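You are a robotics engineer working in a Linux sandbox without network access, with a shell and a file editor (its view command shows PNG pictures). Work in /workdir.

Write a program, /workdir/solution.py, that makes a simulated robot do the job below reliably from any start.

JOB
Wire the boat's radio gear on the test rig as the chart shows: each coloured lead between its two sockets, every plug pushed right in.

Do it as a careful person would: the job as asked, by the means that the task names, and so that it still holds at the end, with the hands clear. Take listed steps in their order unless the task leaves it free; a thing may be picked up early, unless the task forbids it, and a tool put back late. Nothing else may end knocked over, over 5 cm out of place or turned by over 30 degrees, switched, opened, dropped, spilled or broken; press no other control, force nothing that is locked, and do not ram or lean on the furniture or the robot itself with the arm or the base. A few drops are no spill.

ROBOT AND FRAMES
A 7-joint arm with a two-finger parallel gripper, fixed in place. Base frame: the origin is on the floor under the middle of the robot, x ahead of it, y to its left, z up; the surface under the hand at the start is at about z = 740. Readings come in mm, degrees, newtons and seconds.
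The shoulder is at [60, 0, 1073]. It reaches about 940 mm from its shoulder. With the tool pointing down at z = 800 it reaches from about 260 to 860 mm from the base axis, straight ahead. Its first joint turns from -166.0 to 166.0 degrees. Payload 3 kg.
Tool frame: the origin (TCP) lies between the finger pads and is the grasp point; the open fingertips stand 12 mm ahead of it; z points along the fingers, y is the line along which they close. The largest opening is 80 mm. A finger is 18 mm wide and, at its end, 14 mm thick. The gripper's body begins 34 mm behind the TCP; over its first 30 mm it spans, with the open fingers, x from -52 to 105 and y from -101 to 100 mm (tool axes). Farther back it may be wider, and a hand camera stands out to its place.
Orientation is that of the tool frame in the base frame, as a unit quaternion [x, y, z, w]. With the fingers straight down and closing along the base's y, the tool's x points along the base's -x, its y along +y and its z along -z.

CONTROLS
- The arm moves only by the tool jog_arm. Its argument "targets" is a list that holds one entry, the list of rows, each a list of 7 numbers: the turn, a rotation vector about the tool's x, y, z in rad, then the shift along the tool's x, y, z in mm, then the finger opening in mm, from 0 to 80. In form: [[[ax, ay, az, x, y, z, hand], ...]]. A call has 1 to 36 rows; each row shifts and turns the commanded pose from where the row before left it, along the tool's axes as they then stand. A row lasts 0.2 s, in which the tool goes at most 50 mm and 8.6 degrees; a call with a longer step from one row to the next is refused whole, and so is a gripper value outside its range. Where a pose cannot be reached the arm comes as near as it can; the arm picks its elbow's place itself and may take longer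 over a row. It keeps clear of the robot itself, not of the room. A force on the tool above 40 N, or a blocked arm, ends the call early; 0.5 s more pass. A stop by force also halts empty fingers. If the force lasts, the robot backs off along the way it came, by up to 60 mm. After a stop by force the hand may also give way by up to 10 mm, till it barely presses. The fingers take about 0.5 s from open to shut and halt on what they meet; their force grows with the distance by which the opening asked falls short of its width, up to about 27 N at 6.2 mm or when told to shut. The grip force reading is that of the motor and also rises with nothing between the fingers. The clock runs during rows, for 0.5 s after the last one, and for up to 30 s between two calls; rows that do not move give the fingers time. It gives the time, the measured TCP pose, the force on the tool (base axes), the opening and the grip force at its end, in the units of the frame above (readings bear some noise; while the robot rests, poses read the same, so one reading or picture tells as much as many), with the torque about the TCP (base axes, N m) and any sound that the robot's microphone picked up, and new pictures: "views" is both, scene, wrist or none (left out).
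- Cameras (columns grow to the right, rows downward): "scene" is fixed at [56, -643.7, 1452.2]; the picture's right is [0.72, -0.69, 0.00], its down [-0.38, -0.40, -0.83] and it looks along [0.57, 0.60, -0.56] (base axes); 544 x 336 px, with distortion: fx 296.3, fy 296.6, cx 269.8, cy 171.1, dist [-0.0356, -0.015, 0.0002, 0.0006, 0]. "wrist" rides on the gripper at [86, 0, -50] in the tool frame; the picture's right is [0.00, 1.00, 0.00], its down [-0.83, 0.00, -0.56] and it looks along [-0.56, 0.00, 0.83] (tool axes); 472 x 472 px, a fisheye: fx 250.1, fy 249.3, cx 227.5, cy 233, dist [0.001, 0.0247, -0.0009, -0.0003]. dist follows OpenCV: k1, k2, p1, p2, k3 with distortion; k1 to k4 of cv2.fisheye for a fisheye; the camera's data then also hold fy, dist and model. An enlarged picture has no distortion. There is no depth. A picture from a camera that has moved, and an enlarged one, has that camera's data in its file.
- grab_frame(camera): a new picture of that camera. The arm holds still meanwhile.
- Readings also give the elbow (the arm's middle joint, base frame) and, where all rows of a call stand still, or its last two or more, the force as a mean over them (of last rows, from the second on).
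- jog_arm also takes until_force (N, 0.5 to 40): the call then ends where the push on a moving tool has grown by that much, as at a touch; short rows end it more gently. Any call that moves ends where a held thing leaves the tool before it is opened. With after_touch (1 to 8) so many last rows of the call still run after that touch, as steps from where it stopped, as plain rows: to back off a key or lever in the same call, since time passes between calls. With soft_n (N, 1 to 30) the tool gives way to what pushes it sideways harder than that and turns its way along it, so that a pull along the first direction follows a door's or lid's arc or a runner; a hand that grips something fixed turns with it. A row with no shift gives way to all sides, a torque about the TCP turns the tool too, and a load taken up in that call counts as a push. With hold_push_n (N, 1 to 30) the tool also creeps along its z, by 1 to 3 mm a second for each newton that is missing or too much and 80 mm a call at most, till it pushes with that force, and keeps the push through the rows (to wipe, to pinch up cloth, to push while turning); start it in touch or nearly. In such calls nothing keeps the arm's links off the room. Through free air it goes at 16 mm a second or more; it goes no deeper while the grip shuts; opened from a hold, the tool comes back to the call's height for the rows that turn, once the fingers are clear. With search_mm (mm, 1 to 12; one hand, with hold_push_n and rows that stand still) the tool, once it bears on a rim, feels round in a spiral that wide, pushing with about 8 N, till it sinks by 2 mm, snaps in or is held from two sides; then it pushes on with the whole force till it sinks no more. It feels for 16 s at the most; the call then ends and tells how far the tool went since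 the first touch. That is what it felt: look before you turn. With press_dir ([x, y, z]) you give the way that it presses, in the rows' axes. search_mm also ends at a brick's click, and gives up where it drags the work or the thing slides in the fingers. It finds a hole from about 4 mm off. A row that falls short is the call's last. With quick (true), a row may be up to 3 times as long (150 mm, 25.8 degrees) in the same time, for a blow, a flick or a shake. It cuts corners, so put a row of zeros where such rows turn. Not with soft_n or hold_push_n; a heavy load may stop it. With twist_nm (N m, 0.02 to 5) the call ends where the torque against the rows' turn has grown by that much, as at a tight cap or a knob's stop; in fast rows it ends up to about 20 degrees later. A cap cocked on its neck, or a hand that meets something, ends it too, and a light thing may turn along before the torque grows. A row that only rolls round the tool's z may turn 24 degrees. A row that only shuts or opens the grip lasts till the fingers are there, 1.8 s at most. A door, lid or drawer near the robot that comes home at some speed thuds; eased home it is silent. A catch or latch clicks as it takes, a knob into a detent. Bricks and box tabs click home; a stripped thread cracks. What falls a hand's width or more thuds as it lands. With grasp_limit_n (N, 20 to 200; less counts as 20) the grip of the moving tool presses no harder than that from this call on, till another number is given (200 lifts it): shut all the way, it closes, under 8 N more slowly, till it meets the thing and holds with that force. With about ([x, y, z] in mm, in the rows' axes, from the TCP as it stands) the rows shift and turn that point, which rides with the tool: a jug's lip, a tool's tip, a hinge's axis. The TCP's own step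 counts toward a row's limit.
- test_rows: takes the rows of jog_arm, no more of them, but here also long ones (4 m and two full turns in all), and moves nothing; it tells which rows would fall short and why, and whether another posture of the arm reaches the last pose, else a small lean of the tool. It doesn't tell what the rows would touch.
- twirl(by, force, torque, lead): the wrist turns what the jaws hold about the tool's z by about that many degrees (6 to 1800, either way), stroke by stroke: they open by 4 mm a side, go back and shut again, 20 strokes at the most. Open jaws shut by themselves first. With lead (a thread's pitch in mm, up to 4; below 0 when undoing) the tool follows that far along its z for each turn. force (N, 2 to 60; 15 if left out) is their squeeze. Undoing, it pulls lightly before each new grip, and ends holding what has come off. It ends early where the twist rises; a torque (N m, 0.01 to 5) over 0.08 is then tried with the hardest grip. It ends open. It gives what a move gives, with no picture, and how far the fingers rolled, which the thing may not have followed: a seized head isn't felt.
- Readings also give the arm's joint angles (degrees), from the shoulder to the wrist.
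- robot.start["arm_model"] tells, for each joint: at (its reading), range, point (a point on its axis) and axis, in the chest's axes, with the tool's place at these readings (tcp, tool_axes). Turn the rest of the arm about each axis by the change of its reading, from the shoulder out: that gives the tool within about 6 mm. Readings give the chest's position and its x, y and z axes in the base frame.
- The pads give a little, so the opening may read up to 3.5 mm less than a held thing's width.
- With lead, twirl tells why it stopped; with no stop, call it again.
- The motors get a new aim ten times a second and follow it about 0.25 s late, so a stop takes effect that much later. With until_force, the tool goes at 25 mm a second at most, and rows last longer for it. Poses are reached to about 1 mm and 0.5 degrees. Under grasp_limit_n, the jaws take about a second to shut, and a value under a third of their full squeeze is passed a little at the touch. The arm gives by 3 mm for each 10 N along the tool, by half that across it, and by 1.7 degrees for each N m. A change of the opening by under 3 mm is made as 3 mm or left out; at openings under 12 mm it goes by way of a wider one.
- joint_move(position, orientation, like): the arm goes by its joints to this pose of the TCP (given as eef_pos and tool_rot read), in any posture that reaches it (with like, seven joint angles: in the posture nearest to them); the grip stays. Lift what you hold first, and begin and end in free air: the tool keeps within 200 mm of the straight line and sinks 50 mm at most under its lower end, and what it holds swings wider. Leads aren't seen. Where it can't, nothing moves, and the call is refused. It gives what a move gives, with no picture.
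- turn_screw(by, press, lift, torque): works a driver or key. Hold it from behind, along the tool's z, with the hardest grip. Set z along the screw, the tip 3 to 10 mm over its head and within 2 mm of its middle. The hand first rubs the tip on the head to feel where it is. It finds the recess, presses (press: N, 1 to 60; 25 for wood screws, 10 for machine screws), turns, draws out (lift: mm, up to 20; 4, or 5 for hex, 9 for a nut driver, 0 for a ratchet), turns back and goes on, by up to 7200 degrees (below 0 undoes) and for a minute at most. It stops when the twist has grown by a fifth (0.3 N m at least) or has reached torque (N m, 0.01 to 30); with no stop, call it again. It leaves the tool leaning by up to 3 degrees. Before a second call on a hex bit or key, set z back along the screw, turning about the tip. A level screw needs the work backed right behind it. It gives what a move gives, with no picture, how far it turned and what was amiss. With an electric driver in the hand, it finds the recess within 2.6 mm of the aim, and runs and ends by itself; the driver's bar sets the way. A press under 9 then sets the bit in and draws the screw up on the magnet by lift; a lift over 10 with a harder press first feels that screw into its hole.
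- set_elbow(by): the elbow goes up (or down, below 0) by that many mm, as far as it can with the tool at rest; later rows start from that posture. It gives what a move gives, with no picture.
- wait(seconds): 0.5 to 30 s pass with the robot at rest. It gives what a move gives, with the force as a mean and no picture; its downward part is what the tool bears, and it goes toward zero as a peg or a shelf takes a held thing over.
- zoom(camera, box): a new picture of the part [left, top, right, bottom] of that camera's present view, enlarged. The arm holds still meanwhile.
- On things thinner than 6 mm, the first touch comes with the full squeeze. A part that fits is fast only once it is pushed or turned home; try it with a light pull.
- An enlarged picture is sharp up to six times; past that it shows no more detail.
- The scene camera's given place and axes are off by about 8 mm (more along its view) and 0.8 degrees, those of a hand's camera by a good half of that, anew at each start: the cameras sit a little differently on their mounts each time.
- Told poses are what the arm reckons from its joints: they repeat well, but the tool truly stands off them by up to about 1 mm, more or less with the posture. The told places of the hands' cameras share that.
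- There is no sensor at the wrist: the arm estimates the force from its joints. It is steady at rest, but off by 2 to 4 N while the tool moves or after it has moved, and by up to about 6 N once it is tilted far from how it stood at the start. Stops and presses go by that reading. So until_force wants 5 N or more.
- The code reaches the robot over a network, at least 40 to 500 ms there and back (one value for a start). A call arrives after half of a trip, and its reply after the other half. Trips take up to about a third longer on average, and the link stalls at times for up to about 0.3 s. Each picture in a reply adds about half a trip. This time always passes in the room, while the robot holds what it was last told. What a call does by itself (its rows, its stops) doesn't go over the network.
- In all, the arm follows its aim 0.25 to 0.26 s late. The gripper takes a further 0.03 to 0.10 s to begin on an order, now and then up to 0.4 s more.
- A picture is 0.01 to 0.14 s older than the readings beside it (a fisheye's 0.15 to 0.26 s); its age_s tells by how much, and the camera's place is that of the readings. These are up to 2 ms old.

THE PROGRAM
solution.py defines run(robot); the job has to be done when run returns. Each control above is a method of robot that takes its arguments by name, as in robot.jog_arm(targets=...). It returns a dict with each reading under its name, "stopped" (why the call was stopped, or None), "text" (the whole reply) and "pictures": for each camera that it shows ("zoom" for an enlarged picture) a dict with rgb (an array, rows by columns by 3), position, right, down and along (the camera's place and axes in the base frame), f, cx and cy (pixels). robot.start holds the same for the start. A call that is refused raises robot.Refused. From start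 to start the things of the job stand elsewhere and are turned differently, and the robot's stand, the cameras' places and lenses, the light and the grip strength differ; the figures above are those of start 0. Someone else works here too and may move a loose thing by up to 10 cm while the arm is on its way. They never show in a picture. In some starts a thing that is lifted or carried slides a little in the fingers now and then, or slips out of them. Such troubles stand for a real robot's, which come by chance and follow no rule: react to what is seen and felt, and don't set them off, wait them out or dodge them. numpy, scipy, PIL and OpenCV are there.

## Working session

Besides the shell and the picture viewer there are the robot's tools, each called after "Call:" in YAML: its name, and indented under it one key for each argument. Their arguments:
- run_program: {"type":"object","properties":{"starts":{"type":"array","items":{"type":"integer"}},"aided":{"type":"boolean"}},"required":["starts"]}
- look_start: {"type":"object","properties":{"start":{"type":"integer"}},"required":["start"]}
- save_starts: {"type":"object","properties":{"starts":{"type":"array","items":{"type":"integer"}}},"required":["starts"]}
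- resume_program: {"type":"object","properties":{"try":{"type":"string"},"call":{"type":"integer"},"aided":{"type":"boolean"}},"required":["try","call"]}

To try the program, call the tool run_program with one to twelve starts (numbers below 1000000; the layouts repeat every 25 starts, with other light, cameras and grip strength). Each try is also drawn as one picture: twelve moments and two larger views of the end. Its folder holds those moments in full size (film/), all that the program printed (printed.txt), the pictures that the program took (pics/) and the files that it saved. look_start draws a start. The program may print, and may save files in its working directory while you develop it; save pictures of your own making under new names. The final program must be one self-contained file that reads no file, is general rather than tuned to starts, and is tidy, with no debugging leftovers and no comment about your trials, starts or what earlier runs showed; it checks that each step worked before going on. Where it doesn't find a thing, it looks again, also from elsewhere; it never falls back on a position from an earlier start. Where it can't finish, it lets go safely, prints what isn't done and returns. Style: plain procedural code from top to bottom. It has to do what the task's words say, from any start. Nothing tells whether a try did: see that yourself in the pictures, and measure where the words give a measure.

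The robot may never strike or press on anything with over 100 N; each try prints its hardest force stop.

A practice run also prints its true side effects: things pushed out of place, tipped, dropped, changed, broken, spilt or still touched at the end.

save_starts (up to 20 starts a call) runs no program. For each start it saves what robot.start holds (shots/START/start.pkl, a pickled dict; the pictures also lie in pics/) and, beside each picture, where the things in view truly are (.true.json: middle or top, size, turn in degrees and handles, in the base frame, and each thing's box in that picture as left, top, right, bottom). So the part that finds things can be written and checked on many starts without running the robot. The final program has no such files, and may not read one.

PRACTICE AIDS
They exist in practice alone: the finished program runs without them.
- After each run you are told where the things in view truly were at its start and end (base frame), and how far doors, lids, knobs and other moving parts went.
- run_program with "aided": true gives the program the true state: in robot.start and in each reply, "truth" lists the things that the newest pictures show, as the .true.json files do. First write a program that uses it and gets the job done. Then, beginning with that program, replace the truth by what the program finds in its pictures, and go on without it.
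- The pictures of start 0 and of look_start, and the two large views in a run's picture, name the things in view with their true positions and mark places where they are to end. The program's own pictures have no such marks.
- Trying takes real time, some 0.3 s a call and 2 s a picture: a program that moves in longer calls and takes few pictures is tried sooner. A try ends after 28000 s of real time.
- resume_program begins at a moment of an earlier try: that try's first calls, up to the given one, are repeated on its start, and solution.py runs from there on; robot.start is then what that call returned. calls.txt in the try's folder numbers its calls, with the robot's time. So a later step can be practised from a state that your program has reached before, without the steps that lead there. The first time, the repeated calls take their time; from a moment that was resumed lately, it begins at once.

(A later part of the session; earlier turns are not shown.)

```bash
cd /workdir && cat src/a_base.py
```

```text
"""Wire the radio gear on the test rig as its chart shows.

Lengths are in mm, angles in degrees. Once the rig is found, everything is reckoned in the rig's frame:
x runs into the socket faces, y to the left from the battery's socket, z up from the floor.
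"""
from types import SimpleNamespace

import cv2
import numpy as np
from scipy.optimize import least_squares
from scipy.spatial.transform import Rotation

SOCKET_NAMES = ["battery", "motor", "controller power", "controller drive", "controller signal",
                "receiver ch 1", "receiver ch 2", "receiver ch 3", "receiver ch 4", "servo", "lamp", "horn"]
SOCKET_Y = -np.array([0, 72, 140, 176, 212, 274, 310, 346, 382, 440, 494, 548.0])
CHART = {"red": (0, 2), "yellow": (1, 3), "white": (4, 6), "orange": (5, 9), "blue": (7, 10), "green": (8, 11)}
BENCH_Z = 740.0
SOCKET_RISE = 23.0
MAX_STRETCH = 711.0
UP = np.array([0.0, 0.0, 1.0])


# ---------------------------------------------------------------- geometry

def turned(yaw, pitch=0.0, roll=0.0):
    """Axes whose x heads along yaw, is raised by pitch, and is rolled about."""
    return Rotation.from_euler("ZYX", [yaw, -pitch, roll], degrees=True).as_matrix()


def tool_axes(yaw, pitch=0.0, roll=0.0):
    """Fingers down and swung forward by pitch, with the hand's camera behind them looking along yaw."""
    return turned(yaw, pitch, roll) @ np.diag([-1.0, 1.0, -1.0])


def wrap(angle):
    return (angle + 180.0) % 360.0 - 180.0


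def project(cam, points):
    """Pixels at which a picture shows these points."""
    v = (points - cam.place) @ cam.axes
    r = np.hypot(v[..., 0], v[..., 1]) + 1e-9
    if cam.fisheye is None:
        scale = 1.0 / np.maximum(v[..., 2], 1e-3)
    else:
        t = np.arctan2(r, v[..., 2])
        scale = t * np.polyval(cam.fisheye, t * t) / r
    return v[..., :2] * scale[..., None] * cam.focal + cam.centre


def sight_lines(cam, pixels):
    """Unit directions through these pixels of a fisheye picture."""
    v = (pixels - cam.centre) / cam.focal
    r = np.linalg.norm(v, axis=-1, keepdims=True) + 1e-9
    t = r
    for _ in range(10):
        t = r / np.polyval(cam.fisheye, t * t)
    return np.concatenate([v / r * np.sin(t), np.cos(t)], -1) @ cam.axes.T


def sample(cam, image, points):
    """The values of a picture (or a map of its size) at a 2-D array of points."""
    uv = project(cam, points).astype(np.float32)
    return cv2.remap(image, uv[..., 0], uv[..., 1], cv2.INTER_LINEAR)


def remounted(cam, error):
    """A camera shifted (mm) and turned (degrees) along its own axes."""
    axes = cam.axes @ Rotation.from_rotvec(error[3:], degrees=True).as_matrix()
    return SimpleNamespace(**{**vars(cam), "place": cam.place + cam.axes @ error[:3], "axes": axes})


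# ---------------------------------------------------------------- the arm

def tool_pose(job):
    """The measured TCP and tool axes."""
    axes = Rotation.from_quat(job.reading["tool_rot"]).as_matrix()
    return job.frame.T @ (np.array(job.reading["eef_pos"]) - job.origin), job.frame.T @ axes


def camera(job, reply):
    """The hand camera's picture in a reply, placed with the mounting error found so far."""
    pic = reply["pictures"].get("zoom") or reply["pictures"]["wrist"]
    fisheye = np.r_[pic["dist"][::-1], 1.0] if pic.get("model") == "fisheye" else None
    cam = SimpleNamespace(rgb=pic["rgb"], fisheye=fisheye, gap=job.reading["finger_gap"], tool=tool_pose(job),
                          focal=np.array([pic["f"], pic.get("fy", pic["f"])]), centre=np.array([pic["cx"], pic["cy"]]),
                          place=job.frame.T @ (pic["position"] - job.origin),
                          axes=job.frame.T @ np.array([pic["right"], pic["down"], pic["along"]]).T)
    return remounted(cam, job.mount)


def rows_between(start, end, opening, step):
    (p0, r0), (p1, r1) = start, end
    turn = Rotation.from_matrix(r0.T @ r1).as_rotvec()
    n = int(max(1, np.ceil(np.linalg.norm(p1 - p0) / step), np.ceil(np.degrees(np.linalg.norm(turn)) / 7.0)))
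    shifts = [(r0 @ Rotation.from_rotvec(turn * i / n).as_matrix()).T @ (p1 - p0) / n for i in range(n)]
    return [[*map(float, turn / n), *map(float, shift), float(opening)] for shift in shifts]


def move(job, *poses, opening=None, step=35.0, rest=0, look=False, pressing=False, **options):
    """Go through the poses in straight lines. True if the tool arrived."""
    job.opening = job.opening if opening is None else opening
    rows = []
    for pose in poses:
        rows += rows_between(job.aim, pose, job.opening, step)
        job.aim = pose
    rows += [[0.0] * 6 + [float(job.opening)]] * max(rest, 2 * look)
    job.heard = ""
    while rows:
        part, rows = rows[:36], rows[36:]
        job.reading = job.robot.jog_arm(targets=[part], views="wrist" if look and not rows else "none", **options)
        job.heard += str(job.reading.get("heard", ""))
        if job.reading["stopped"]:
            job.aim = tool_pose(job)
            return False
    if pressing:
        return True
    (p, r), (aim_p, aim_r) = tool_pose(job), job.aim
    lag = Rotation.from_matrix(aim_r.T @ r).as_rotvec()
    arrived = np.linalg.norm(p - aim_p) < 3.0 and np.degrees(np.linalg.norm(lag)) < 2.0
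    trust = 0.3 if arrived else 1.0
    job.aim = aim_p + trust * (p - aim_p), aim_r @ Rotation.from_rotvec(trust * lag).as_matrix()
    return arrived


def view_from(job, *poses, opening=None):
    """Move, and give the hand camera's picture from where the tool came to rest."""
    move(job, *poses, opening=opening, look=True)
    if "wrist" in job.reading.get("pictures", {}) and not job.reading["stopped"]:
        return camera(job, job.reading)
    return camera(job, job.robot.grab_frame(camera="wrist"))


def shift_frame(job, origin, yaw):
    """Go on in the frame that has this origin and heading in the present one."""
    axes = turned(yaw)
    job.aim = axes.T @ (job.aim[0] - origin), axes.T @ job.aim[1]
    job.origin, job.frame = job.origin + job.frame @ origin, job.frame @ axes


def shoulder(job):
    return job.frame.T @ (job.shoulder - job.origin)


def stretch(job, pose):
    """How far the wrist is from the shoulder with the tool in this pose."""
    to_flange = pose[0] - 207.0 * pose[1][:, 2] - shoulder(job)
    along = to_flange @ pose[1][:, 2]
    return np.hypot(along, np.sqrt(max(to_flange @ to_flange - along ** 2, 0.0)) - 88.0)


# ---------------------------------------------------------------- finding the rig

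def spot_rig(cam):
    """Find the row of ringed sockets in a wide picture: (score, battery socket's place, heading)."""
    grey = cam.rgb.min(2).astype(np.float32)
    big = cv2.resize(grey, None, fx=2, fy=2, interpolation=cv2.INTER_CUBIC)
    pits = (big <= cv2.erode(big, np.ones((5, 5)))) & (cv2.dilate(big, np.ones((13, 13))) > big + 20)
    lines = sight_lines(cam, np.argwhere(pits)[:, ::-1] / 2 - 0.25)
    lines = lines[lines[:, 2] < -0.2][:30000]
    best = 0.0, None, None
    if not len(lines):
        return best
    holes = cam.place + lines * ((BENCH_Z + SOCKET_RISE - cam.place[2]) / lines[:, 2:])
    on, off = np.radians(np.arange(0, 360, 30)), np.radians([-10, 20, 55, 90, 125, 160, 190])
    probes = np.r_[np.zeros(4), 5.8 * np.exp(1j * on), 11.0 * np.exp(1j * off)]
    pattern = np.r_[np.zeros(4), np.ones(len(on)), np.zeros(len(off))]
    pattern = (pattern - pattern.mean()) / np.linalg.norm(pattern - pattern.mean())
    spans = SOCKET_Y[:, None] - SOCKET_Y
    heading = np.degrees(np.arctan2(cam.axes[1, 2], cam.axes[0, 2]))
    for yaw in heading + np.arange(-90, 91, 15):
        right = -turned(yaw)[:, 1]
        seen = sample(cam, grey, holes[:, None] + np.outer(probes.real, right) - np.outer(probes.imag, UP))
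        seen -= seen.mean(1, keepdims=True)
        match = seen @ pattern / (np.linalg.norm(seen, axis=1) + 20)
        good = [k for k in np.argsort(-match)[:40] if match[k] > 0.35]
        spots = holes[good] * [1, 1, 0]
        for a in spots:
            for b in spots:
                span = np.linalg.norm(b - a)
                if span < 100 or (b - a) @ right < 0.98 * span:
                    continue
                for i, j in np.argwhere(abs(spans - span) < 0.035 * span):
                    row = a + np.outer(spans[i], (b - a) / spans[i, j])
                    off_row = np.linalg.norm(row[:, None] - spots, axis=2)
                    score = (match[good] * np.exp(-(off_row / 4) ** 2)).max(1).sum()
                    if score > best[0]:
                        middle = (row[0] + row[-1]) / 2
                        best = score, middle + (b - a) / span * SOCKET_Y[-1] / 2, np.degrees(np.arctan2(b[0] - a[0], a[1] - b[1]))
    return best


def find_rig(job):
    """Look round from where the hand is till the sockets are seen, then check from in front of them."""
    home = job.reading
    for turn in (None, 0, -40, 40, -80, 80):
        if turn is None:
            cam = camera(job, job.reading)
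        else:
            place = job.frame.T @ (np.array([*home["eef_pos"][:2], BENCH_Z + 250]) - job.origin)
            out = place - shoulder(job)
            cam = view_from(job, (place, tool_axes(np.degrees(np.arctan2(out[1], out[0])) + turn, 15)))
        score, origin, yaw = spot_rig(cam)
        if score < 4.5 or not 450 < (origin - shoulder(job)) @ turned(yaw)[:, 0] < 900:
            continue
        shift_frame(job, origin, yaw)
        for back in (170, 210):
            score, origin, yaw = spot_rig(view_from(job, (np.array([-back, SOCKET_Y[5], BENCH_Z + 210]), tool_axes(0, 15))))
            if score > 7.0:
                shift_frame(job, origin, yaw)
                return True
    return False


def find_ring(cam, guess, reach):
    """The pixel at the middle of the socket ring near a point of the rig's face, or None."""
    grain = 0.3
    half = int(10.5 / grain)
    down, across = np.mgrid[-half:half + 1, -half:half + 1] * grain
    radius = np.hypot(down, across)
    ring = (np.clip((radius - 2.9) / 0.8, 0, 1) * np.clip((8.8 - radius) / 0.8, 0, 1)).astype(np.float32)
    used = ((radius < 10.5) & (down > -8.7)).astype(np.float32)
    slack = int(reach / grain)
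    down, across = np.mgrid[-half - slack:half + slack + 1, -half - slack:half + slack + 1] * grain
    face = sample(cam, cam.rgb.min(2).astype(np.float32), guess - np.stack([0 * down, across, down], -1))
    match = np.nan_to_num(cv2.matchTemplate(face, ring, cv2.TM_CCOEFF_NORMED, mask=used), posinf=0, neginf=0)
    j, i = np.unravel_index(match.argmax(), match.shape)
    if not 0.86 < match[j, i] <= 1.0 or min(i, j) == 0 or max(i, j) == 2 * slack:
        return None
    fine = [(a - c) / (2 * (a - 2 * b + c) - 1e-9) for a, b, c in (match[j, i - 1:i + 2], match[j - 1:j + 2, i])]
    return project(cam, guess - grain * np.array([0, i + fine[0] - slack, j + fine[1] - slack]))


def measure_rig(job):
    """See the sockets from several sides, and solve for the rig's place and the camera's mounting error."""
    job.mount = np.zeros(6)
    views = [view_from(job, (np.array([x, y, BENCH_Z + z]), tool_axes(yaw, pitch, roll)), opening=80)
             for x, y, z, yaw, pitch, roll in [(-120, -270, 110, -45, 0, 0), (-110, -100, 100, -10, 10, 12),
                                               (-70, -90, 70, 0, 15, 0), (-70, -270, 70, 0, 15, 0),
                                               (-90, -300, 110, 0, -15, 0), (-120, -300, 110, 45, 0, 0),
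                                               (-110, -430, 110, 10, 10, -12), (-70, -440, 80, 0, 15, 0)]]

    def sockets(fit):
        return fit[:3] + np.outer(SOCKET_Y, turned(fit[3])[:, 1])

    def misfit(fit, seen):
        cams, places = [remounted(cam, fit[4:]) for cam in views], sockets(fit)
        off = [(project(cams[v], places[k]) - pixel) * np.linalg.norm(places[k] - cams[v].place) / cams[v].focal / 0.3
               for v, k, pixel in seen]
        return np.r_[np.ravel(off), fit[4:7] / 4.0, fit[7:] / 0.5, (fit[2] - BENCH_Z - SOCKET_RISE) / 1.0]

    fit = np.r_[0, 0, BENCH_Z + SOCKET_RISE, np.zeros(7)]
    for reach in (14, 4):
        seen = [(v, k, find_ring(remounted(cam, fit[4:]), place, reach)) for v, cam in enumerate(views)
                for k, place in enumerate(sockets(fit)) if np.linalg.norm(place - cam.place) < 290]
        seen = [s for s in seen if s[2] is not None]
        if len(seen) < 16:
            return False
        result = least_squares(misfit, fit, args=(seen,), loss="soft_l1")
        fit = result.x
    job.mount, job.socket_z, job.bench = fit[4:], fit[2], fit[2] - SOCKET_RISE
    shift_frame(job, fit[:3] * [1, 1, 0], fit[3])
    note("rig", job.origin.round(1), np.degrees(np.arctan2(job.frame[1, 0], job.frame[0, 0])).round(2), fit[2].round(1), "mount", fit[4:].round(2), len(seen), (0.3 * np.std(result.fun)).round(2))
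    return np.median(abs(result.fun)) < 2.0


def new_job(robot):
    start = robot.start
    job = SimpleNamespace(robot=robot, reading=start, origin=np.zeros(3), frame=np.eye(3), mount=np.zeros(6),
                          opening=80.0, heard="", tried=set(), home=set(), setbacks=[], bench=BENCH_Z, socket_z=BENCH_Z + SOCKET_RISE,
                          shoulder=np.array(start["chest position"]) + start["arm_model"]["point"][0])
    job.aim = tool_pose(job)
    return job
```

```bash
cd /workdir && cat src/b_see.py
```

```text
# ---------------------------------------------------------------- seeing leads

# Hue (degrees, from and to) and strength of each lead's tint against the bench, in log red/green and blue/green.
HUES = {"red": (-11, 25, 1.5), "orange": (-60, -11, 1.15), "yellow": (-100, -60, 1.3),
        "green": (-165, -105, 0.65), "blue": (76, 135, 0.8)}
PLUG_HALF = np.array([11.0, 6.5, 6.5])
PIN = 10.0


def flat_grid(xs, ys, z):
    x, y = np.meshgrid(xs, ys, indexing="ij")
    return np.stack([x, y, np.full_like(x, z, dtype=float)], -1)


def colour_maps(job, cam):
    """For each lead, how much of its colour (0 to 1) every pixel has; and where the bare bench shows."""
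    if not hasattr(cam, "maps"):
        light = np.log(cv2.GaussianBlur(cam.rgb.astype(np.float32), (0, 0), 0.6) + 6.0)
        tint = np.dstack([light[..., 0] - light[..., 1], light[..., 2] - light[..., 1], light.max(2)])
        if cam.fisheye is not None and cam.place[2] > job.bench + 170:
            below = cam.place * [1, 1, 0] + flat_grid(np.arange(-40, 100, 5.0), np.arange(-100, 100, 5.0), job.bench)
            job.bench_tint = np.median(sample(cam, tint, below).reshape(-1, 3), 0)
        red, blue, bright = np.moveaxis(tint - job.bench_tint, 2, 0)
        red = red + 0.2 * bright
        hue, strength = np.degrees(np.arctan2(blue, red)), np.hypot(red, blue)
        cam.maps = {name: np.clip(strength / full, 0, 1) * np.clip(np.minimum(hue - low, high - hue) / 4 + 0.5, 0, 1)
                    for name, (low, high, full) in HUES.items()}
        neutral = np.clip((0.34 - np.hypot(red - 0.22, blue - 0.19)) / 0.06, 0, 1)
        pale = np.clip(red + blue + 0.15 * bright, 0, None) * neutral
        width = int(0.25 * cam.focal[0]) | 1
        sheen = np.minimum(cv2.morphologyEx(cv2.blur(pale, (5, 5)), cv2.MORPH_OPEN, np.ones((width, width))), 0.3)
        cam.maps["white"] = np.clip((pale - sheen) / (0.55 - 0.7 * sheen), 0, 1)
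        cam.bare = ((np.hypot(red - 0.02, blue - 0.03) < 0.17) & (bright > -1.2)).astype(np.float32)
    return cam.maps


def plug_edges():
    """Short pieces of the plug's rounded edges and of the sides of its sleeve, in the plug's own frame."""
    rounding, unit, pieces = 1.3, np.eye(3), []
    core = PLUG_HALF - rounding
    for k, count in enumerate((7, 4, 4)):
        for u in (unit[k - 1], -unit[k - 1]):
            for v in (unit[k - 2], -unit[k - 2]):
                pieces += [((u + v + unit[k] * t) * core, unit[k], u, v, rounding, 2 * core[k] / count)
                           for t in (np.arange(count) + 0.5) * 2 / count - 1]
    for x, radius in ((-14.0, 3.4), (-17.0, 3.0), (-20.0, 2.6), (-23.5, 1.8)):
        pieces += [(unit[0] * x, unit[0], side, side, radius, 3.0) for side in (unit[1], -unit[1])]
    return [np.array(column) for column in zip(*pieces)]


PLUG_EDGES = plug_edges()


def outline_match(cam, colour_map, places, axes):
    """For each plug pose, how well its outline runs along the border of that colour (up to 1)."""
    points, along, face_a, face_b, radius, length = PLUG_EDGES
    sight = points - np.einsum("nji,nj->ni", axes, cam.place - places)[:, None]
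    out = np.cross(along, sight / np.linalg.norm(sight, axis=2, keepdims=True))
    size = np.linalg.norm(out, axis=2) + 1e-9
    out *= (np.sign((out * (face_a + face_b)).sum(2)) / size)[..., None]
    weight = size * length * ((out * face_a).sum(2) > 0) * ((out * face_b).sum(2) > 0)
    edge = places[:, None] + (points + out * radius[:, None]) @ axes.transpose(0, 2, 1)
    out = out @ axes.transpose(0, 2, 1)
    pixel = np.linalg.norm(cam.place - places[0]) / cam.focal[0]
    step = sum(sample(cam, colour_map, edge - out * d) - sample(cam, colour_map, edge + out * d)
               for d in (1.3 * pixel, 0.6 + 1.5 * pixel, 2.6)) / 3
    return (step * weight).sum(1) / weight.sum(1)


def fit_plug(cam, colour_map, place, axes, spread, rounds=12, count=160):
    """The plug pose near a guess that best fits a picture: (place, axes, match).

    spread gives the guess's uncertainty along the plug's axes and in yaw, pitch and roll.
    """
    spread, dice = np.array(spread, float), np.random.default_rng(0)

    def poses(change):
        turn = Rotation.from_euler("ZYX", change[:, 3:] * [1, -1, 1], degrees=True).as_matrix()
        return place + change[:, :3] @ axes.T, axes @ turn

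    mean, cov = np.zeros(6), np.eye(6)
    for _ in range(rounds):
        trials = dice.multivariate_normal(mean, cov, count)
        merit = outline_match(cam, colour_map, *poses(trials * spread)) - 0.004 * (trials ** 2).sum(1)
        best = trials[np.argsort(-merit)[:count // 7]]
        mean, cov = best.mean(0), 0.2 * cov + 0.8 * (best - mean).T @ (best - mean) / len(best)
    places, turns = poses(mean[None] * spread)
    return places[0], turns[0], outline_match(cam, colour_map, places, turns)[0]


def heading_of(axes):
    return np.degrees(np.arctan2(axes[1, 0], axes[0, 0]))


def plugs_in(job, cam, colour):
    """The plugs of one colour that a picture shows lying on the bench."""
    colour_map, z = colour_maps(job, cam)[colour], job.bench + PLUG_HALF[2]
    grid = cam.place * [1, 1, 0] + flat_grid(np.arange(-140, 250, 2.0), np.arange(-180, 180, 2.0), z)
    flat = sample(cam, colour_map, grid)
    blob = cv2.GaussianBlur(flat, (0, 0), 2.2) - 0.7 * cv2.blur(flat, (25, 25))
    peaks = np.argwhere((blob > 0.35) & (blob >= cv2.dilate(blob, np.ones((9, 9)))))
    peaks = [grid[i, j] for i, j in sorted(peaks, key=lambda ij: -blob[tuple(ij)])]
    turns = np.array([turned(yaw) for yaw in range(0, 360, 12)])
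    shifts = flat_grid([-3.0, 0.0, 3.0], [-3.0, 0.0, 3.0], 0.0).reshape(-1, 3)
    body = flat_grid(np.arange(-8, 9, 2.0), np.arange(-4.5, 5, 1.5), 0.0)
    found = []
    for peak in [p for p in peaks if height_at(job, p) < job.bench + 20 and -690 < p[1] < 260][:5]:
        places, axes = peak + np.tile(shifts, (len(turns), 1)), np.repeat(turns, len(shifts), 0)
        k = outline_match(cam, colour_map, places, axes).argmax()
        fits = [fit_plug(cam, colour_map, places[k], axes[k] @ turned(flip), [2.5, 1.5, 0, 8, 0, 0], 5, 70) for flip in (0, 180)]
        place, axes, match = max(fits, key=lambda fit: fit[2])
        filled = np.mean(sample(cam, colour_map, place + body @ axes.T) > 0.6)
        plug = SimpleNamespace(colour=colour, place=place, yaw=heading_of(axes), match=match * filled)
        if match > 0.4 and filled > 0.55:
            plug.match *= 1.0 if len(trace_cord(lambda points: sample(cam, colour_map, points), plug, 10)) > 6 else 0.6
            found.append(plug)
    return found


def trace_cord(colour_at, plug, steps=70):
    """Follow the cord from a plug's sleeve: its points, 4 mm apart."""
    heading = np.radians(plug.yaw + 180)
    points = [plug.place + [21 * np.cos(heading), 21 * np.sin(heading), -3.0]]
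    bends, ahead = np.radians(np.arange(-42, 43, 6.0)), np.array([3.0, 5.0, 7.0, 10.0, 13.0, 16.0])
    for _ in range(steps):
        ways = np.stack([np.cos(heading + bends), np.sin(heading + bends), 0 * bends], -1)
        merit = colour_at(points[-1] + ways[:, None] * ahead[:, None]) @ [0.2, 0.2, 0.2, 0.15, 0.15, 0.1] - 0.15 * abs(bends)
        if merit.max() < 0.2:
            break
        heading += bends[merit.argmax()]
        points.append(points[-1] + 4 * ways[merit.argmax()])
    return np.array(points)


# ---------------------------------------------------------------- room for the hand

MAP_X, MAP_Y = np.arange(-460, 200, 4.0), np.arange(-860, 400, 4.0)
# The rig's own shape, as blocks: x from and to, y from and to, height over the bench.
RIG_BLOCKS = [(-4, 100, -575, 40, 10), (1, 90, -570, 28, 45), (20, 80, -470, -115, 56),
              (16, 70, -570, -475, 76), (45, 100, -420, -365, 115)]


def map_obstacles(job, views):
    """Chart how high things may stand round the rig: space is free where the bench shows through it."""
    clear = []
    for cam in views:
        colour_maps(job, cam)
        bulky = cv2.morphologyEx(1 - cam.bare, cv2.MORPH_OPEN, np.ones((3, 3)))
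        leads = cv2.dilate((np.max(list(cam.maps.values()), 0) > 0.6).astype(np.float32), np.ones((3, 3)))
        solid = cv2.morphologyEx(cv2.morphologyEx(bulky, cv2.MORPH_CLOSE, np.ones((3, 3))), cv2.MORPH_OPEN, np.ones((25, 25)))
        clear.append(1 - np.maximum(solid, bulky * (1 - leads)))
    rise = np.full((len(MAP_X), len(MAP_Y)), 400.0)
    for z in np.arange(150, -1, -5.0):
        grid = flat_grid(MAP_X, MAP_Y, job.bench + z)
        rise[np.any([sample(cam, image, grid) > 0.9 for cam, image in zip(views, clear)], 0)] = z
    rise = cv2.morphologyEx(rise, cv2.MORPH_OPEN, np.ones((3, 3)))
    x, y, _ = np.moveaxis(flat_grid(MAP_X, MAP_Y, 0.0), 2, 0)
    rise[(x > -30) & (x < 125) & (y > -595) & (y < 60)] = 0
    rise = cv2.dilate(1.25 * rise, np.ones((4, 4)))
    for x0, x1, y0, y1, top in RIG_BLOCKS:
        rise[(x >= x0) & (x <= x1) & (y >= y0) & (y <= y1)] = top
    job.relief = job.bench + rise


def height_at(job, points):
    i = np.clip(np.rint((points[..., 0] - MAP_X[0]) / 4), 0, len(MAP_X) - 1).astype(int)
    j = np.clip(np.rint((points[..., 1] - MAP_Y[0]) / 4), 0, len(MAP_Y) - 1).astype(int)
    return job.relief[i, j]


def hand_points():
    """Points on the underside of the hand's body and of its two cameras, in the tool's frame."""
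    body = [(x, y, z) for y in np.linspace(-101, 101, 35) for x, z in
            ((-21, -34), (-10, -34), (0, -34), (10, -34), (21, -34), (-25, -55), (25, -55), (-29, -80), (29, -80))]
    cameras = [(x, y, z) for y in (-18, -9, 0, 9, 18) for x, z in
               ((-52, -46), (-41, -46), (-30, -46), (80, -58), (95, -49), (107, -68))]
    return np.array(body + cameras, float)


HAND = hand_points()


def finger_points(opening):
    return np.array([(x, side * (opening / 2 + y), z) for x in (-9, 0, 9) for side in (-1, 1)
                     for y, z in ((0, 12), (7, 12), (14, 12), (25, -22))], float)


def clearance(job, pose, opening):
    """The least height of the hand over the bench and over what stands on it (fingertips may be at the bench)."""
    place, axes = pose
    body, fingers = place + HAND @ axes.T, place + finger_points(opening) @ axes.T
    under = height_at(job, fingers)
    return min((body[:, 2] - np.maximum(height_at(job, body), job.bench + 12)).min(),
               np.where(under > job.bench + 6, fingers[:, 2] - under, 99.0).min())


def can_take(job, pose, opening):
    return stretch(job, pose) < MAX_STRETCH and clearance(job, pose, opening) > 3.0


def shifted(pose, x=0.0, y=0.0, z=0.0):
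    return pose[0] + [x, y, z], pose[1]


def way_to(job, goal, height):
    """Poses that take the hand up to at least this height over the bench, across and down to a goal."""
    here = job.aim
    turn = Rotation.from_matrix(here[1].T @ goal[1]).as_rotvec()
    for z in job.bench + np.arange(height, 260, 15):
        a, b = shifted(here, z=max(z - here[0][2], 0)), shifted(goal, z=max(z - goal[0][2], 0))
        across = [(a[0] + t * (b[0] - a[0]), here[1] @ Rotation.from_rotvec(t * turn).as_matrix()) for t in np.linspace(0, 1, 40)]
        if min(clearance(job, pose, job.opening) for pose in across) > 6.0:
            break
    way = [pose for pose, end in ((a, here), (b, goal)) if pose[0][2] > end[0][2] + 0.5]
    return way + [goal]


def within_reach(job, pose):
    """A pose for looking, drawn toward the robot if it is too far off."""
    inward = (shoulder(job) - pose[0]) * [1, 1, 0]
    while stretch(job, pose) > MAX_STRETCH - 6:
        pose = shifted(pose, *(5 * inward / np.linalg.norm(inward)))
    return pose


# ---------------------------------------------------------------- surveying the bench

def look_down(job, spots):
    """Pictures from high over these spots of the bench, taken from the nearer end of their list."""
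    if abs(spots[-1][1] - job.aim[0][1]) < abs(spots[0][1] - job.aim[0][1]):
        spots = spots[::-1]
    poses = [within_reach(job, (np.array([x, y, job.bench + 190]), tool_axes(0, -10))) for x, y in spots]
    if job.aim[0][2] < job.bench + 100:
        move(job, shifted(job.aim, z=job.bench + 110 - job.aim[0][2]))
    return [view_from(job, pose, opening=80) for pose in poses]


def survey(job, views):
    """What the pictures show: each lead's loose plugs with their cords, and the sockets that hold a plug."""
    centres = np.array([cam.place[:2] + [50, 0] for cam in views])

    def colour_at(colour, points):
        nearest = np.linalg.norm(points[..., None, :2] - centres, axis=-1).argmin(-1)
        values = np.zeros(points.shape[:2], np.float32)
        for k in np.unique(nearest):
            values[nearest == k] = sample(views[k], colour_maps(job, views[k])[colour], points)[nearest == k]
        return values

    scene = SimpleNamespace(colour_at=colour_at, plugs=[], filled=set())
    stub = flat_grid(np.arange(-32.0, -11.0, 2.0), [-1.0, 0.0, 1.0], job.socket_z + 2)
    for colour, sockets in CHART.items():
        filled = [k for k in sockets if k in job.tried and colour_at(colour, stub + [0, SOCKET_Y[k], 0]).mean() > 0.5]
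        scene.filled.update(filled)
        if len(filled) == 2:
            continue
        taken = [cam.place + (np.array([-11, SOCKET_Y[k], job.socket_z]) - cam.place)
                 * (cam.place[2] - job.bench - 6.5) / (cam.place[2] - job.socket_z) for k in filled for cam in views]
        loose = []
        for plug in sorted((p for cam in views for p in plugs_in(job, cam, colour)), key=lambda p: -p.match):
            if plug.match > 0.36 and all(np.linalg.norm(plug.place - other) > 12 for other in taken):
                plug.cord = trace_cord(lambda points: colour_at(colour, points), plug)
                loose.append(plug)
                taken.append(plug.place)
        scene.plugs += loose[:2 - len(filled)]
    return scene


def other_leads_at(scene, colour, points):
    return np.max([scene.colour_at(other, points) for other in CHART if other != colour], 0)


def zoom_on(job, point, half):
    """An enlarged picture of what lies within half (mm) of a point."""
    (place, axes), lens = tool_pose(job), job.lens
    same = lens.tool[0] + lens.tool[1] @ axes.T @ (point - place)
    size = np.clip(half * lens.focal[0] / np.linalg.norm(same - lens.place), 40, 150)
    corner = np.clip(project(lens, same) - size, 0, np.array(lens.rgb.shape[1::-1]) - 2 * size - 1)
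    return camera(job, job.robot.zoom(camera="wrist", box=[int(v) for v in (*corner, *(corner + 2 * size))]))
```

```bash
cd /workdir && cat src/c_do.py src/dev.py build.sh dv.py
```

```text
# ---------------------------------------------------------------- grips

OPENING = 24.0


def plug_grip(job, plug, pitch, roll, depth):
    """The tool pose that takes a lying plug's body from the sides, with the fingertips depth over the bench."""
    frame = turned(plug.yaw, 0, roll)
    axes = frame @ tool_axes(0, pitch)
    place = plug.place - frame[:, 0] * (12 * np.sin(np.radians(pitch)) + 9 * np.cos(np.radians(pitch)) - 7.5)
    lowest = (place + finger_points(OPENING) @ axes.T)[:, 2].min()
    return place + frame[:, 2] * (job.bench + depth - lowest) / frame[2, 2], axes


def seat_pose(job, held, socket, roll):
    """The tool pose at which a held plug (place and axes in the tool's frame) is right in a socket."""
    axes = turned(0, 0, roll) @ held[1].T
    return np.array([-PLUG_HALF[0], SOCKET_Y[socket], job.socket_z]) - axes @ held[0], axes


def seat_roll(job, held, socket):
    """A roll about the round pin with which the hand can push a held plug into a socket, or None."""
    for roll in (0, 6, -6, 11, -11):
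        seat = seat_pose(job, held, socket, roll)
        if all(can_take(job, shifted(seat, x), OPENING) for x in (-18, -8, 2)):
            return roll
    return None


def plan_grip(job, plug, socket, depth=1.0):
    """(tool pose, the plug as it will be held) for a grip that suits both the plug and its socket, or None."""
    if abs(plug.yaw) > 125:
        return None
    for roll in (0, 7, -7, 14, -14):
        for pitch in (10, 6, 14, 18, 22, 2):
            grip = plug_grip(job, plug, pitch, roll, depth)
            held = grip[1].T @ (plug.place - grip[0]), tool_axes(0, pitch).T
            if can_take(job, grip, OPENING) and seat_roll(job, held, socket) is not None:
                return grip, held
    return None


def in_the_way(scene, plug):
    """True if another lead lies across a plug, or another plug is where the fingers have to go."""
    axes = turned(plug.yaw)
    top = plug.place + flat_grid(np.arange(-14, 18, 1.5), np.arange(-3, 4, 1.5), 6.0) @ axes.T
    if (other_leads_at(scene, plug.colour, top) > 0.5).mean(1).max() > 0.7:
        return True
    for other in scene.plugs:
        body = (other.place + flat_grid(np.linspace(-18, 18, 13), [-5.5, 0, 5.5], 0.0) @ turned(other.yaw).T - plug.place) @ axes
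        if other is not plug and ((abs(body[..., 0] + 3) < 11) & (abs(body[..., 1]) < OPENING / 2 + 14)).any():
            return True
    return False


def is_holding(job):
    return 9.0 < job.reading["finger_gap"] < 15.0


# ---------------------------------------------------------------- choosing the next plug

def next_moves(job, scene):
    """(cost, plug, socket) for each lead that still has a plug to go in, the most promising first."""
    moves = []
    for colour, sockets in CHART.items():
        plugs = sorted((p for p in scene.plugs if p.colour == colour), key=lambda p: -p.place[1])
        empty = [k for k in sockets if k not in scene.filled]
        if not plugs:
            continue
        if len(empty) == 1:
            plug, socket, cost = plugs[0], empty[0], -5.0
        else:
            # The plug that opens the cord's loop goes first, so that the cord is never crossed over itself.
            outward = [SOCKET_Y[empty[0]] - plugs[0].place[1], plugs[-1].place[1] - SOCKET_Y[empty[1]]]
            end = 0 if outward[0] > outward[1] else -1
            if min(outward) > -10 and (in_the_way(scene, plugs[end]) or not plan_grip(job, plugs[end], empty[end])):
                end = -1 - end
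            plug, socket = plugs[end], empty[end]
            cost = 8.0 * (len(plugs) < 2) + 1.5 * len(under_loop(scene, colour)) + 2.0 * min(lies_under(scene, plug), 1)
        cost += 10.0 * (in_the_way(scene, plug) or not plan_grip(job, plug, socket))
        moves.append((cost + 3.0 * max(job.setbacks.count(colour) - 2, 0), plug, socket))
    return sorted(moves, key=lambda move: move[0])


def under_loop(scene, colour):
    """The loose plugs of other leads that lie where this lead's cord will hang."""
    left, right = SOCKET_Y[list(CHART[colour])]
    return [p for p in scene.plugs if p.colour != colour and right - 20 < p.place[1] < left + 20 and p.place[0] > -160]


def lies_under(scene, plug):
    """How often a plug's cord passes under another lead."""
    own, other = scene.colour_at(plug.colour, plug.cord[None])[0], other_leads_at(scene, plug.colour, plug.cord[None])[0]
    return int(((other > 0.5) & (own < 0.3)).sum())


# ---------------------------------------------------------------- picking up and plugging in

def look_closely(job, plug, grip):
    """From over a plug, find exactly how it lies. Gives the plug and its picture, or None if it has gone."""
    for _ in range(3):
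        move(job, *way_to(job, within_reach(job, shifted(grip, z=60)), 70), opening=OPENING, rest=2)
        cam = zoom_on(job, plug.place, 42)
        place, axes, match = fit_plug(cam, colour_maps(job, cam)[plug.colour], plug.place, turned(plug.yaw), [3, 3, 0.6, 8, 3, 4], 14, 200)
        note("close", plug.colour, (place - plug.place).round(1), Rotation.from_matrix(axes).as_euler("ZYX", degrees=True).round(0), round(plug.yaw), round(match, 2))
        if match < 0.5:
            return None
        return SimpleNamespace(colour=plug.colour, place=place, yaw=heading_of(axes), cam=cam)


def pick_up(job, plug, socket):
    """Take a plug. Gives how it is held, or None."""
    plug = look_closely(job, plug, plan_grip(job, plug, socket)[0])
    if plug is None:
        return None
    beside = plug.place + flat_grid(np.arange(-14, 10, 1.0), np.r_[-27:-8, 9:28.0], -4.5) @ turned(plug.yaw).T
    cords = np.max([sample(plug.cam, colour_map, beside) for colour_map in plug.cam.maps.values()], 0)
    depth = 4.2 if (cords > 0.6).sum() > 20 else 1.0
    plan = plan_grip(job, plug, socket, depth)
    if plan is None:
        return None
    grip, held = plan
    move(job, *way_to(job, shifted(grip, z=24), 38), step=25)
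    landed = move(job, grip, step=4, rest=1, until_force=10)
    off = tool_pose(job)[0] - grip[0]
    if landed or off[2] < 3.5:
        move(job, opening=0.0, rest=4)
    place, axes = tool_pose(job)
    note("grip", depth, landed, off.round(1), job.reading["finger_gap"], job.reading["finger_force"], "stretch", round(stretch(job, grip)), Rotation.from_matrix(grip[1] @ tool_axes(0)).as_euler("ZYX", degrees=True).round(0))
    if not is_holding(job):
        let_go(job)
        return None
    return axes.T @ (plug.place - place) * [1, 0, 1], held[1]


def let_go(job):
    move(job, opening=OPENING, rest=3)
    move(job, shifted(job.aim, z=40), step=15)


def see_held(job, colour, held):
    """How the plug now sits between the fingers, or None if it isn't seen there."""
    place, axes = tool_pose(job)
    cam = zoom_on(job, place + axes @ held[0], 21)
    seen, turn, match = fit_plug(cam, colour_maps(job, cam)[colour], place + axes @ held[0], axes @ held[1], [1.5, 0.6, 2, 1, 6, 1], 14, 200)
    note("held", colour, ((seen - place - axes @ held[0]) @ axes @ held[1]).round(1), Rotation.from_matrix((axes @ held[1]).T @ turn).as_euler("ZYX", degrees=True).round(1), round(match, 2), job.reading["finger_gap"], held[0].round(1))
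    return held


def put_down(job, held):
    """Lay a held plug on the bench, clear of the rig."""
    place, axes = job.aim
    flat = turned(heading_of(axes @ held[1])) @ held[1].T
    spot = np.array([min(place[0], -90), max(place[1], -520), job.bench + 17])
    move(job, *way_to(job, (spot, flat), 45), step=15, until_force=10)
    let_go(job)


def push_home(job, seat):
    """Push a held plug along its axis till it is right in. True if it went that far."""
    move(job, seat, step=1.0, pressing=True, until_force=9)
    first = (seat[0] - tool_pose(job)[0]).round(1), job.reading["contact_force"], job.heard
    heard = job.heard
    move(job, shifted(seat, 6.5), step=1.0, rest=2, pressing=True, until_force=26)
    short = seat[0] - tool_pose(job)[0]
    note("push", *first, "then", short.round(1), job.reading["contact_force"], job.heard, job.reading["finger_gap"], "stretch", round(stretch(job, seat)))
    move(job, shifted(tool_pose(job), 0.5), rest=1, pressing=True)
    return "snap" in heard + job.heard or short[0] < 2.0


def plug_in(job, plug, socket):
    """Take a loose plug to its socket. True if it went in."""
    held = pick_up(job, plug, socket)
    if held is None:
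        return False
    roll = seat_roll(job, held, socket) or 0
    seat = seat_pose(job, held, socket, roll)
    arrived = move(job, *way_to(job, shifted(seat, -65, z=28), 55), step=20, rest=2, until_force=14)
    if is_holding(job):
        held = see_held(job, plug.colour, held)
    if arrived and is_holding(job):
        arrived = move(job, shifted(seat, -16, z=28), shifted(seat, -16), step=8, rest=2, until_force=14)
        see_held(job, plug.colour, held)
    if arrived and is_holding(job):
        job.tried.add(socket)
        if push_home(job, seat):
            move(job, opening=OPENING, rest=3, pressing=True)
            move(job, shifted(job.aim, -5, z=35), step=10)
            return True
        move(job, shifted(job.aim, -18), step=3)
    note("failed", arrived, job.reading["finger_gap"])
    if is_holding(job):
        put_down(job, held)
    else:
        let_go(job)
    return False


def gap_at(job, colour, socket):
    """How far a plug's body stands off its socket's face, or None if no plug is seen in that socket."""
    home = np.array([-PLUG_HALF[0], SOCKET_Y[socket], job.socket_z])
    move(job, *way_to(job, within_reach(job, (home + [5, 0, 80], tool_axes(0, 5))), 100), opening=OPENING, rest=2)
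    cam = zoom_on(job, home, 32)
    place, axes, match = fit_plug(cam, colour_maps(job, cam)[colour], home, np.eye(3), [3, 1, 0.1, 2, 1, 6], 14, 200)
    note("gap", colour, socket, (place - home).round(1), Rotation.from_matrix(axes).as_euler("ZYX", degrees=True).round(0), round(match, 2))
    return home[0] - place[0] if match > 0.3 else None


# ---------------------------------------------------------------- drawing a lead clear by its cord

def draw_clear(job, scene, plug, socket):
    note("DRAG wanted", plug.colour, plug.place.round(), round(plug.yaw), in_the_way(scene, plug))
    return False


# ---------------------------------------------------------------- the job

NEAR_ROW = [(-110, 40), (-110, -160), (-110, -360), (-110, -560)]
FAR_ROW = [(-260, 100), (-260, -130), (-260, -360), (-260, -590)]


def run(robot):
    job = new_job(robot)
    if not any(find_rig(job) and measure_rig(job) for _ in range(3)):
        print("Not done: the rig's sockets were not found, so no lead is plugged in.")
        return
    views = look_down(job, NEAR_ROW)
    job.lens = views[0]
    map_obstacles(job, views + look_down(job, FAR_ROW))
    for _ in range(18):
        scene = survey(job, views)
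        moves = next_moves(job, scene)
        note("SCENE", sorted(scene.filled), " ".join(f"{p.colour[0]}({p.place[0]:.0f},{p.place[1]:.0f},{p.yaw:.0f}|{p.match:.2f},{4*len(p.cord)})" for p in scene.plugs), "MOVES", [(p.colour[0], k, c) for c, p, k in moves])
        if not moves:
            break
        _, plug, socket = moves[0]
        if in_the_way(scene, plug) or not plan_grip(job, plug, socket):
            done = draw_clear(job, scene, plug, socket)
            if not done:
                break
        else:
            done = plug_in(job, plug, socket)
            if done:
                gap_at(job, plug.colour, socket)
        if not done:
            job.setbacks.append(plug.colour)
        views = look_down(job, NEAR_ROW)
    print("filled", sorted(scene.filled), job.setbacks)

import pickle as _pickle, traceback as _tb
_NOTES=[]; _PICS=[]
def note(*a):
    s=' '.join(str(x) for x in a); _NOTES.append(f'[{_STATE["n"]}|{len(_PICS)}] '+s)
_STATE={'n':0,'job':None}
class _Proxy:
    def __init__(s,r): s._r=r; s.start=r.start; s.Refused=r.Refused; s.calls=[]
    def __getattr__(s,k):
        f=getattr(s._r,k)
        def g(**kw):
            out=f(**kw); _STATE['n']+=1
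            s.calls.append((k,kw,{a:b for a,b in out.items() if a!='pictures'}))
            if out.get('stopped'): note('STOPPED',out['stopped'])
            return out
        return g
_camera=camera
def camera(job,reply):
    c=_camera(job,reply); c.n=_STATE['n']; c.idx=len(_PICS); c.frame=(job.origin.copy(),job.frame.copy()); c.bench=job.bench
    _PICS.append(dict(vars(c))); return c
_run=run
def run(robot):
    p=_Proxy(robot)
    try: _run(p)
    except Exception: note(_tb.format_exc()); print('CRASH'); raise
    finally:
        _pickle.dump({'pics':_PICS,'calls':p.calls},open('log.pkl','wb'))
        open('notes.txt','w').write('\n'.join(_NOTES)+'\n')
cd /workdir; cat src/a_base.py src/b_see.py src/c_do.py src/dev.py > solution.py; python3 -m pyflakes solution.py 2>/dev/null; python3 -c "import solution"
import pickle,glob,sys,numpy as np,cv2
from types import SimpleNamespace
from mont import montage
def load(d):
    L=pickle.load(open(d+'/log.pkl','rb'))
    return [SimpleNamespace(**p) for p in L['pics']],L['calls']
def flip(rgb,txt='',size=472):
    im=np.ascontiguousarray(cv2.resize(rgb,(size,size))[::-1,::-1,::-1]); cv2.putText(im,txt,(5,20),0,.6,(0,255,255),2); return im
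```

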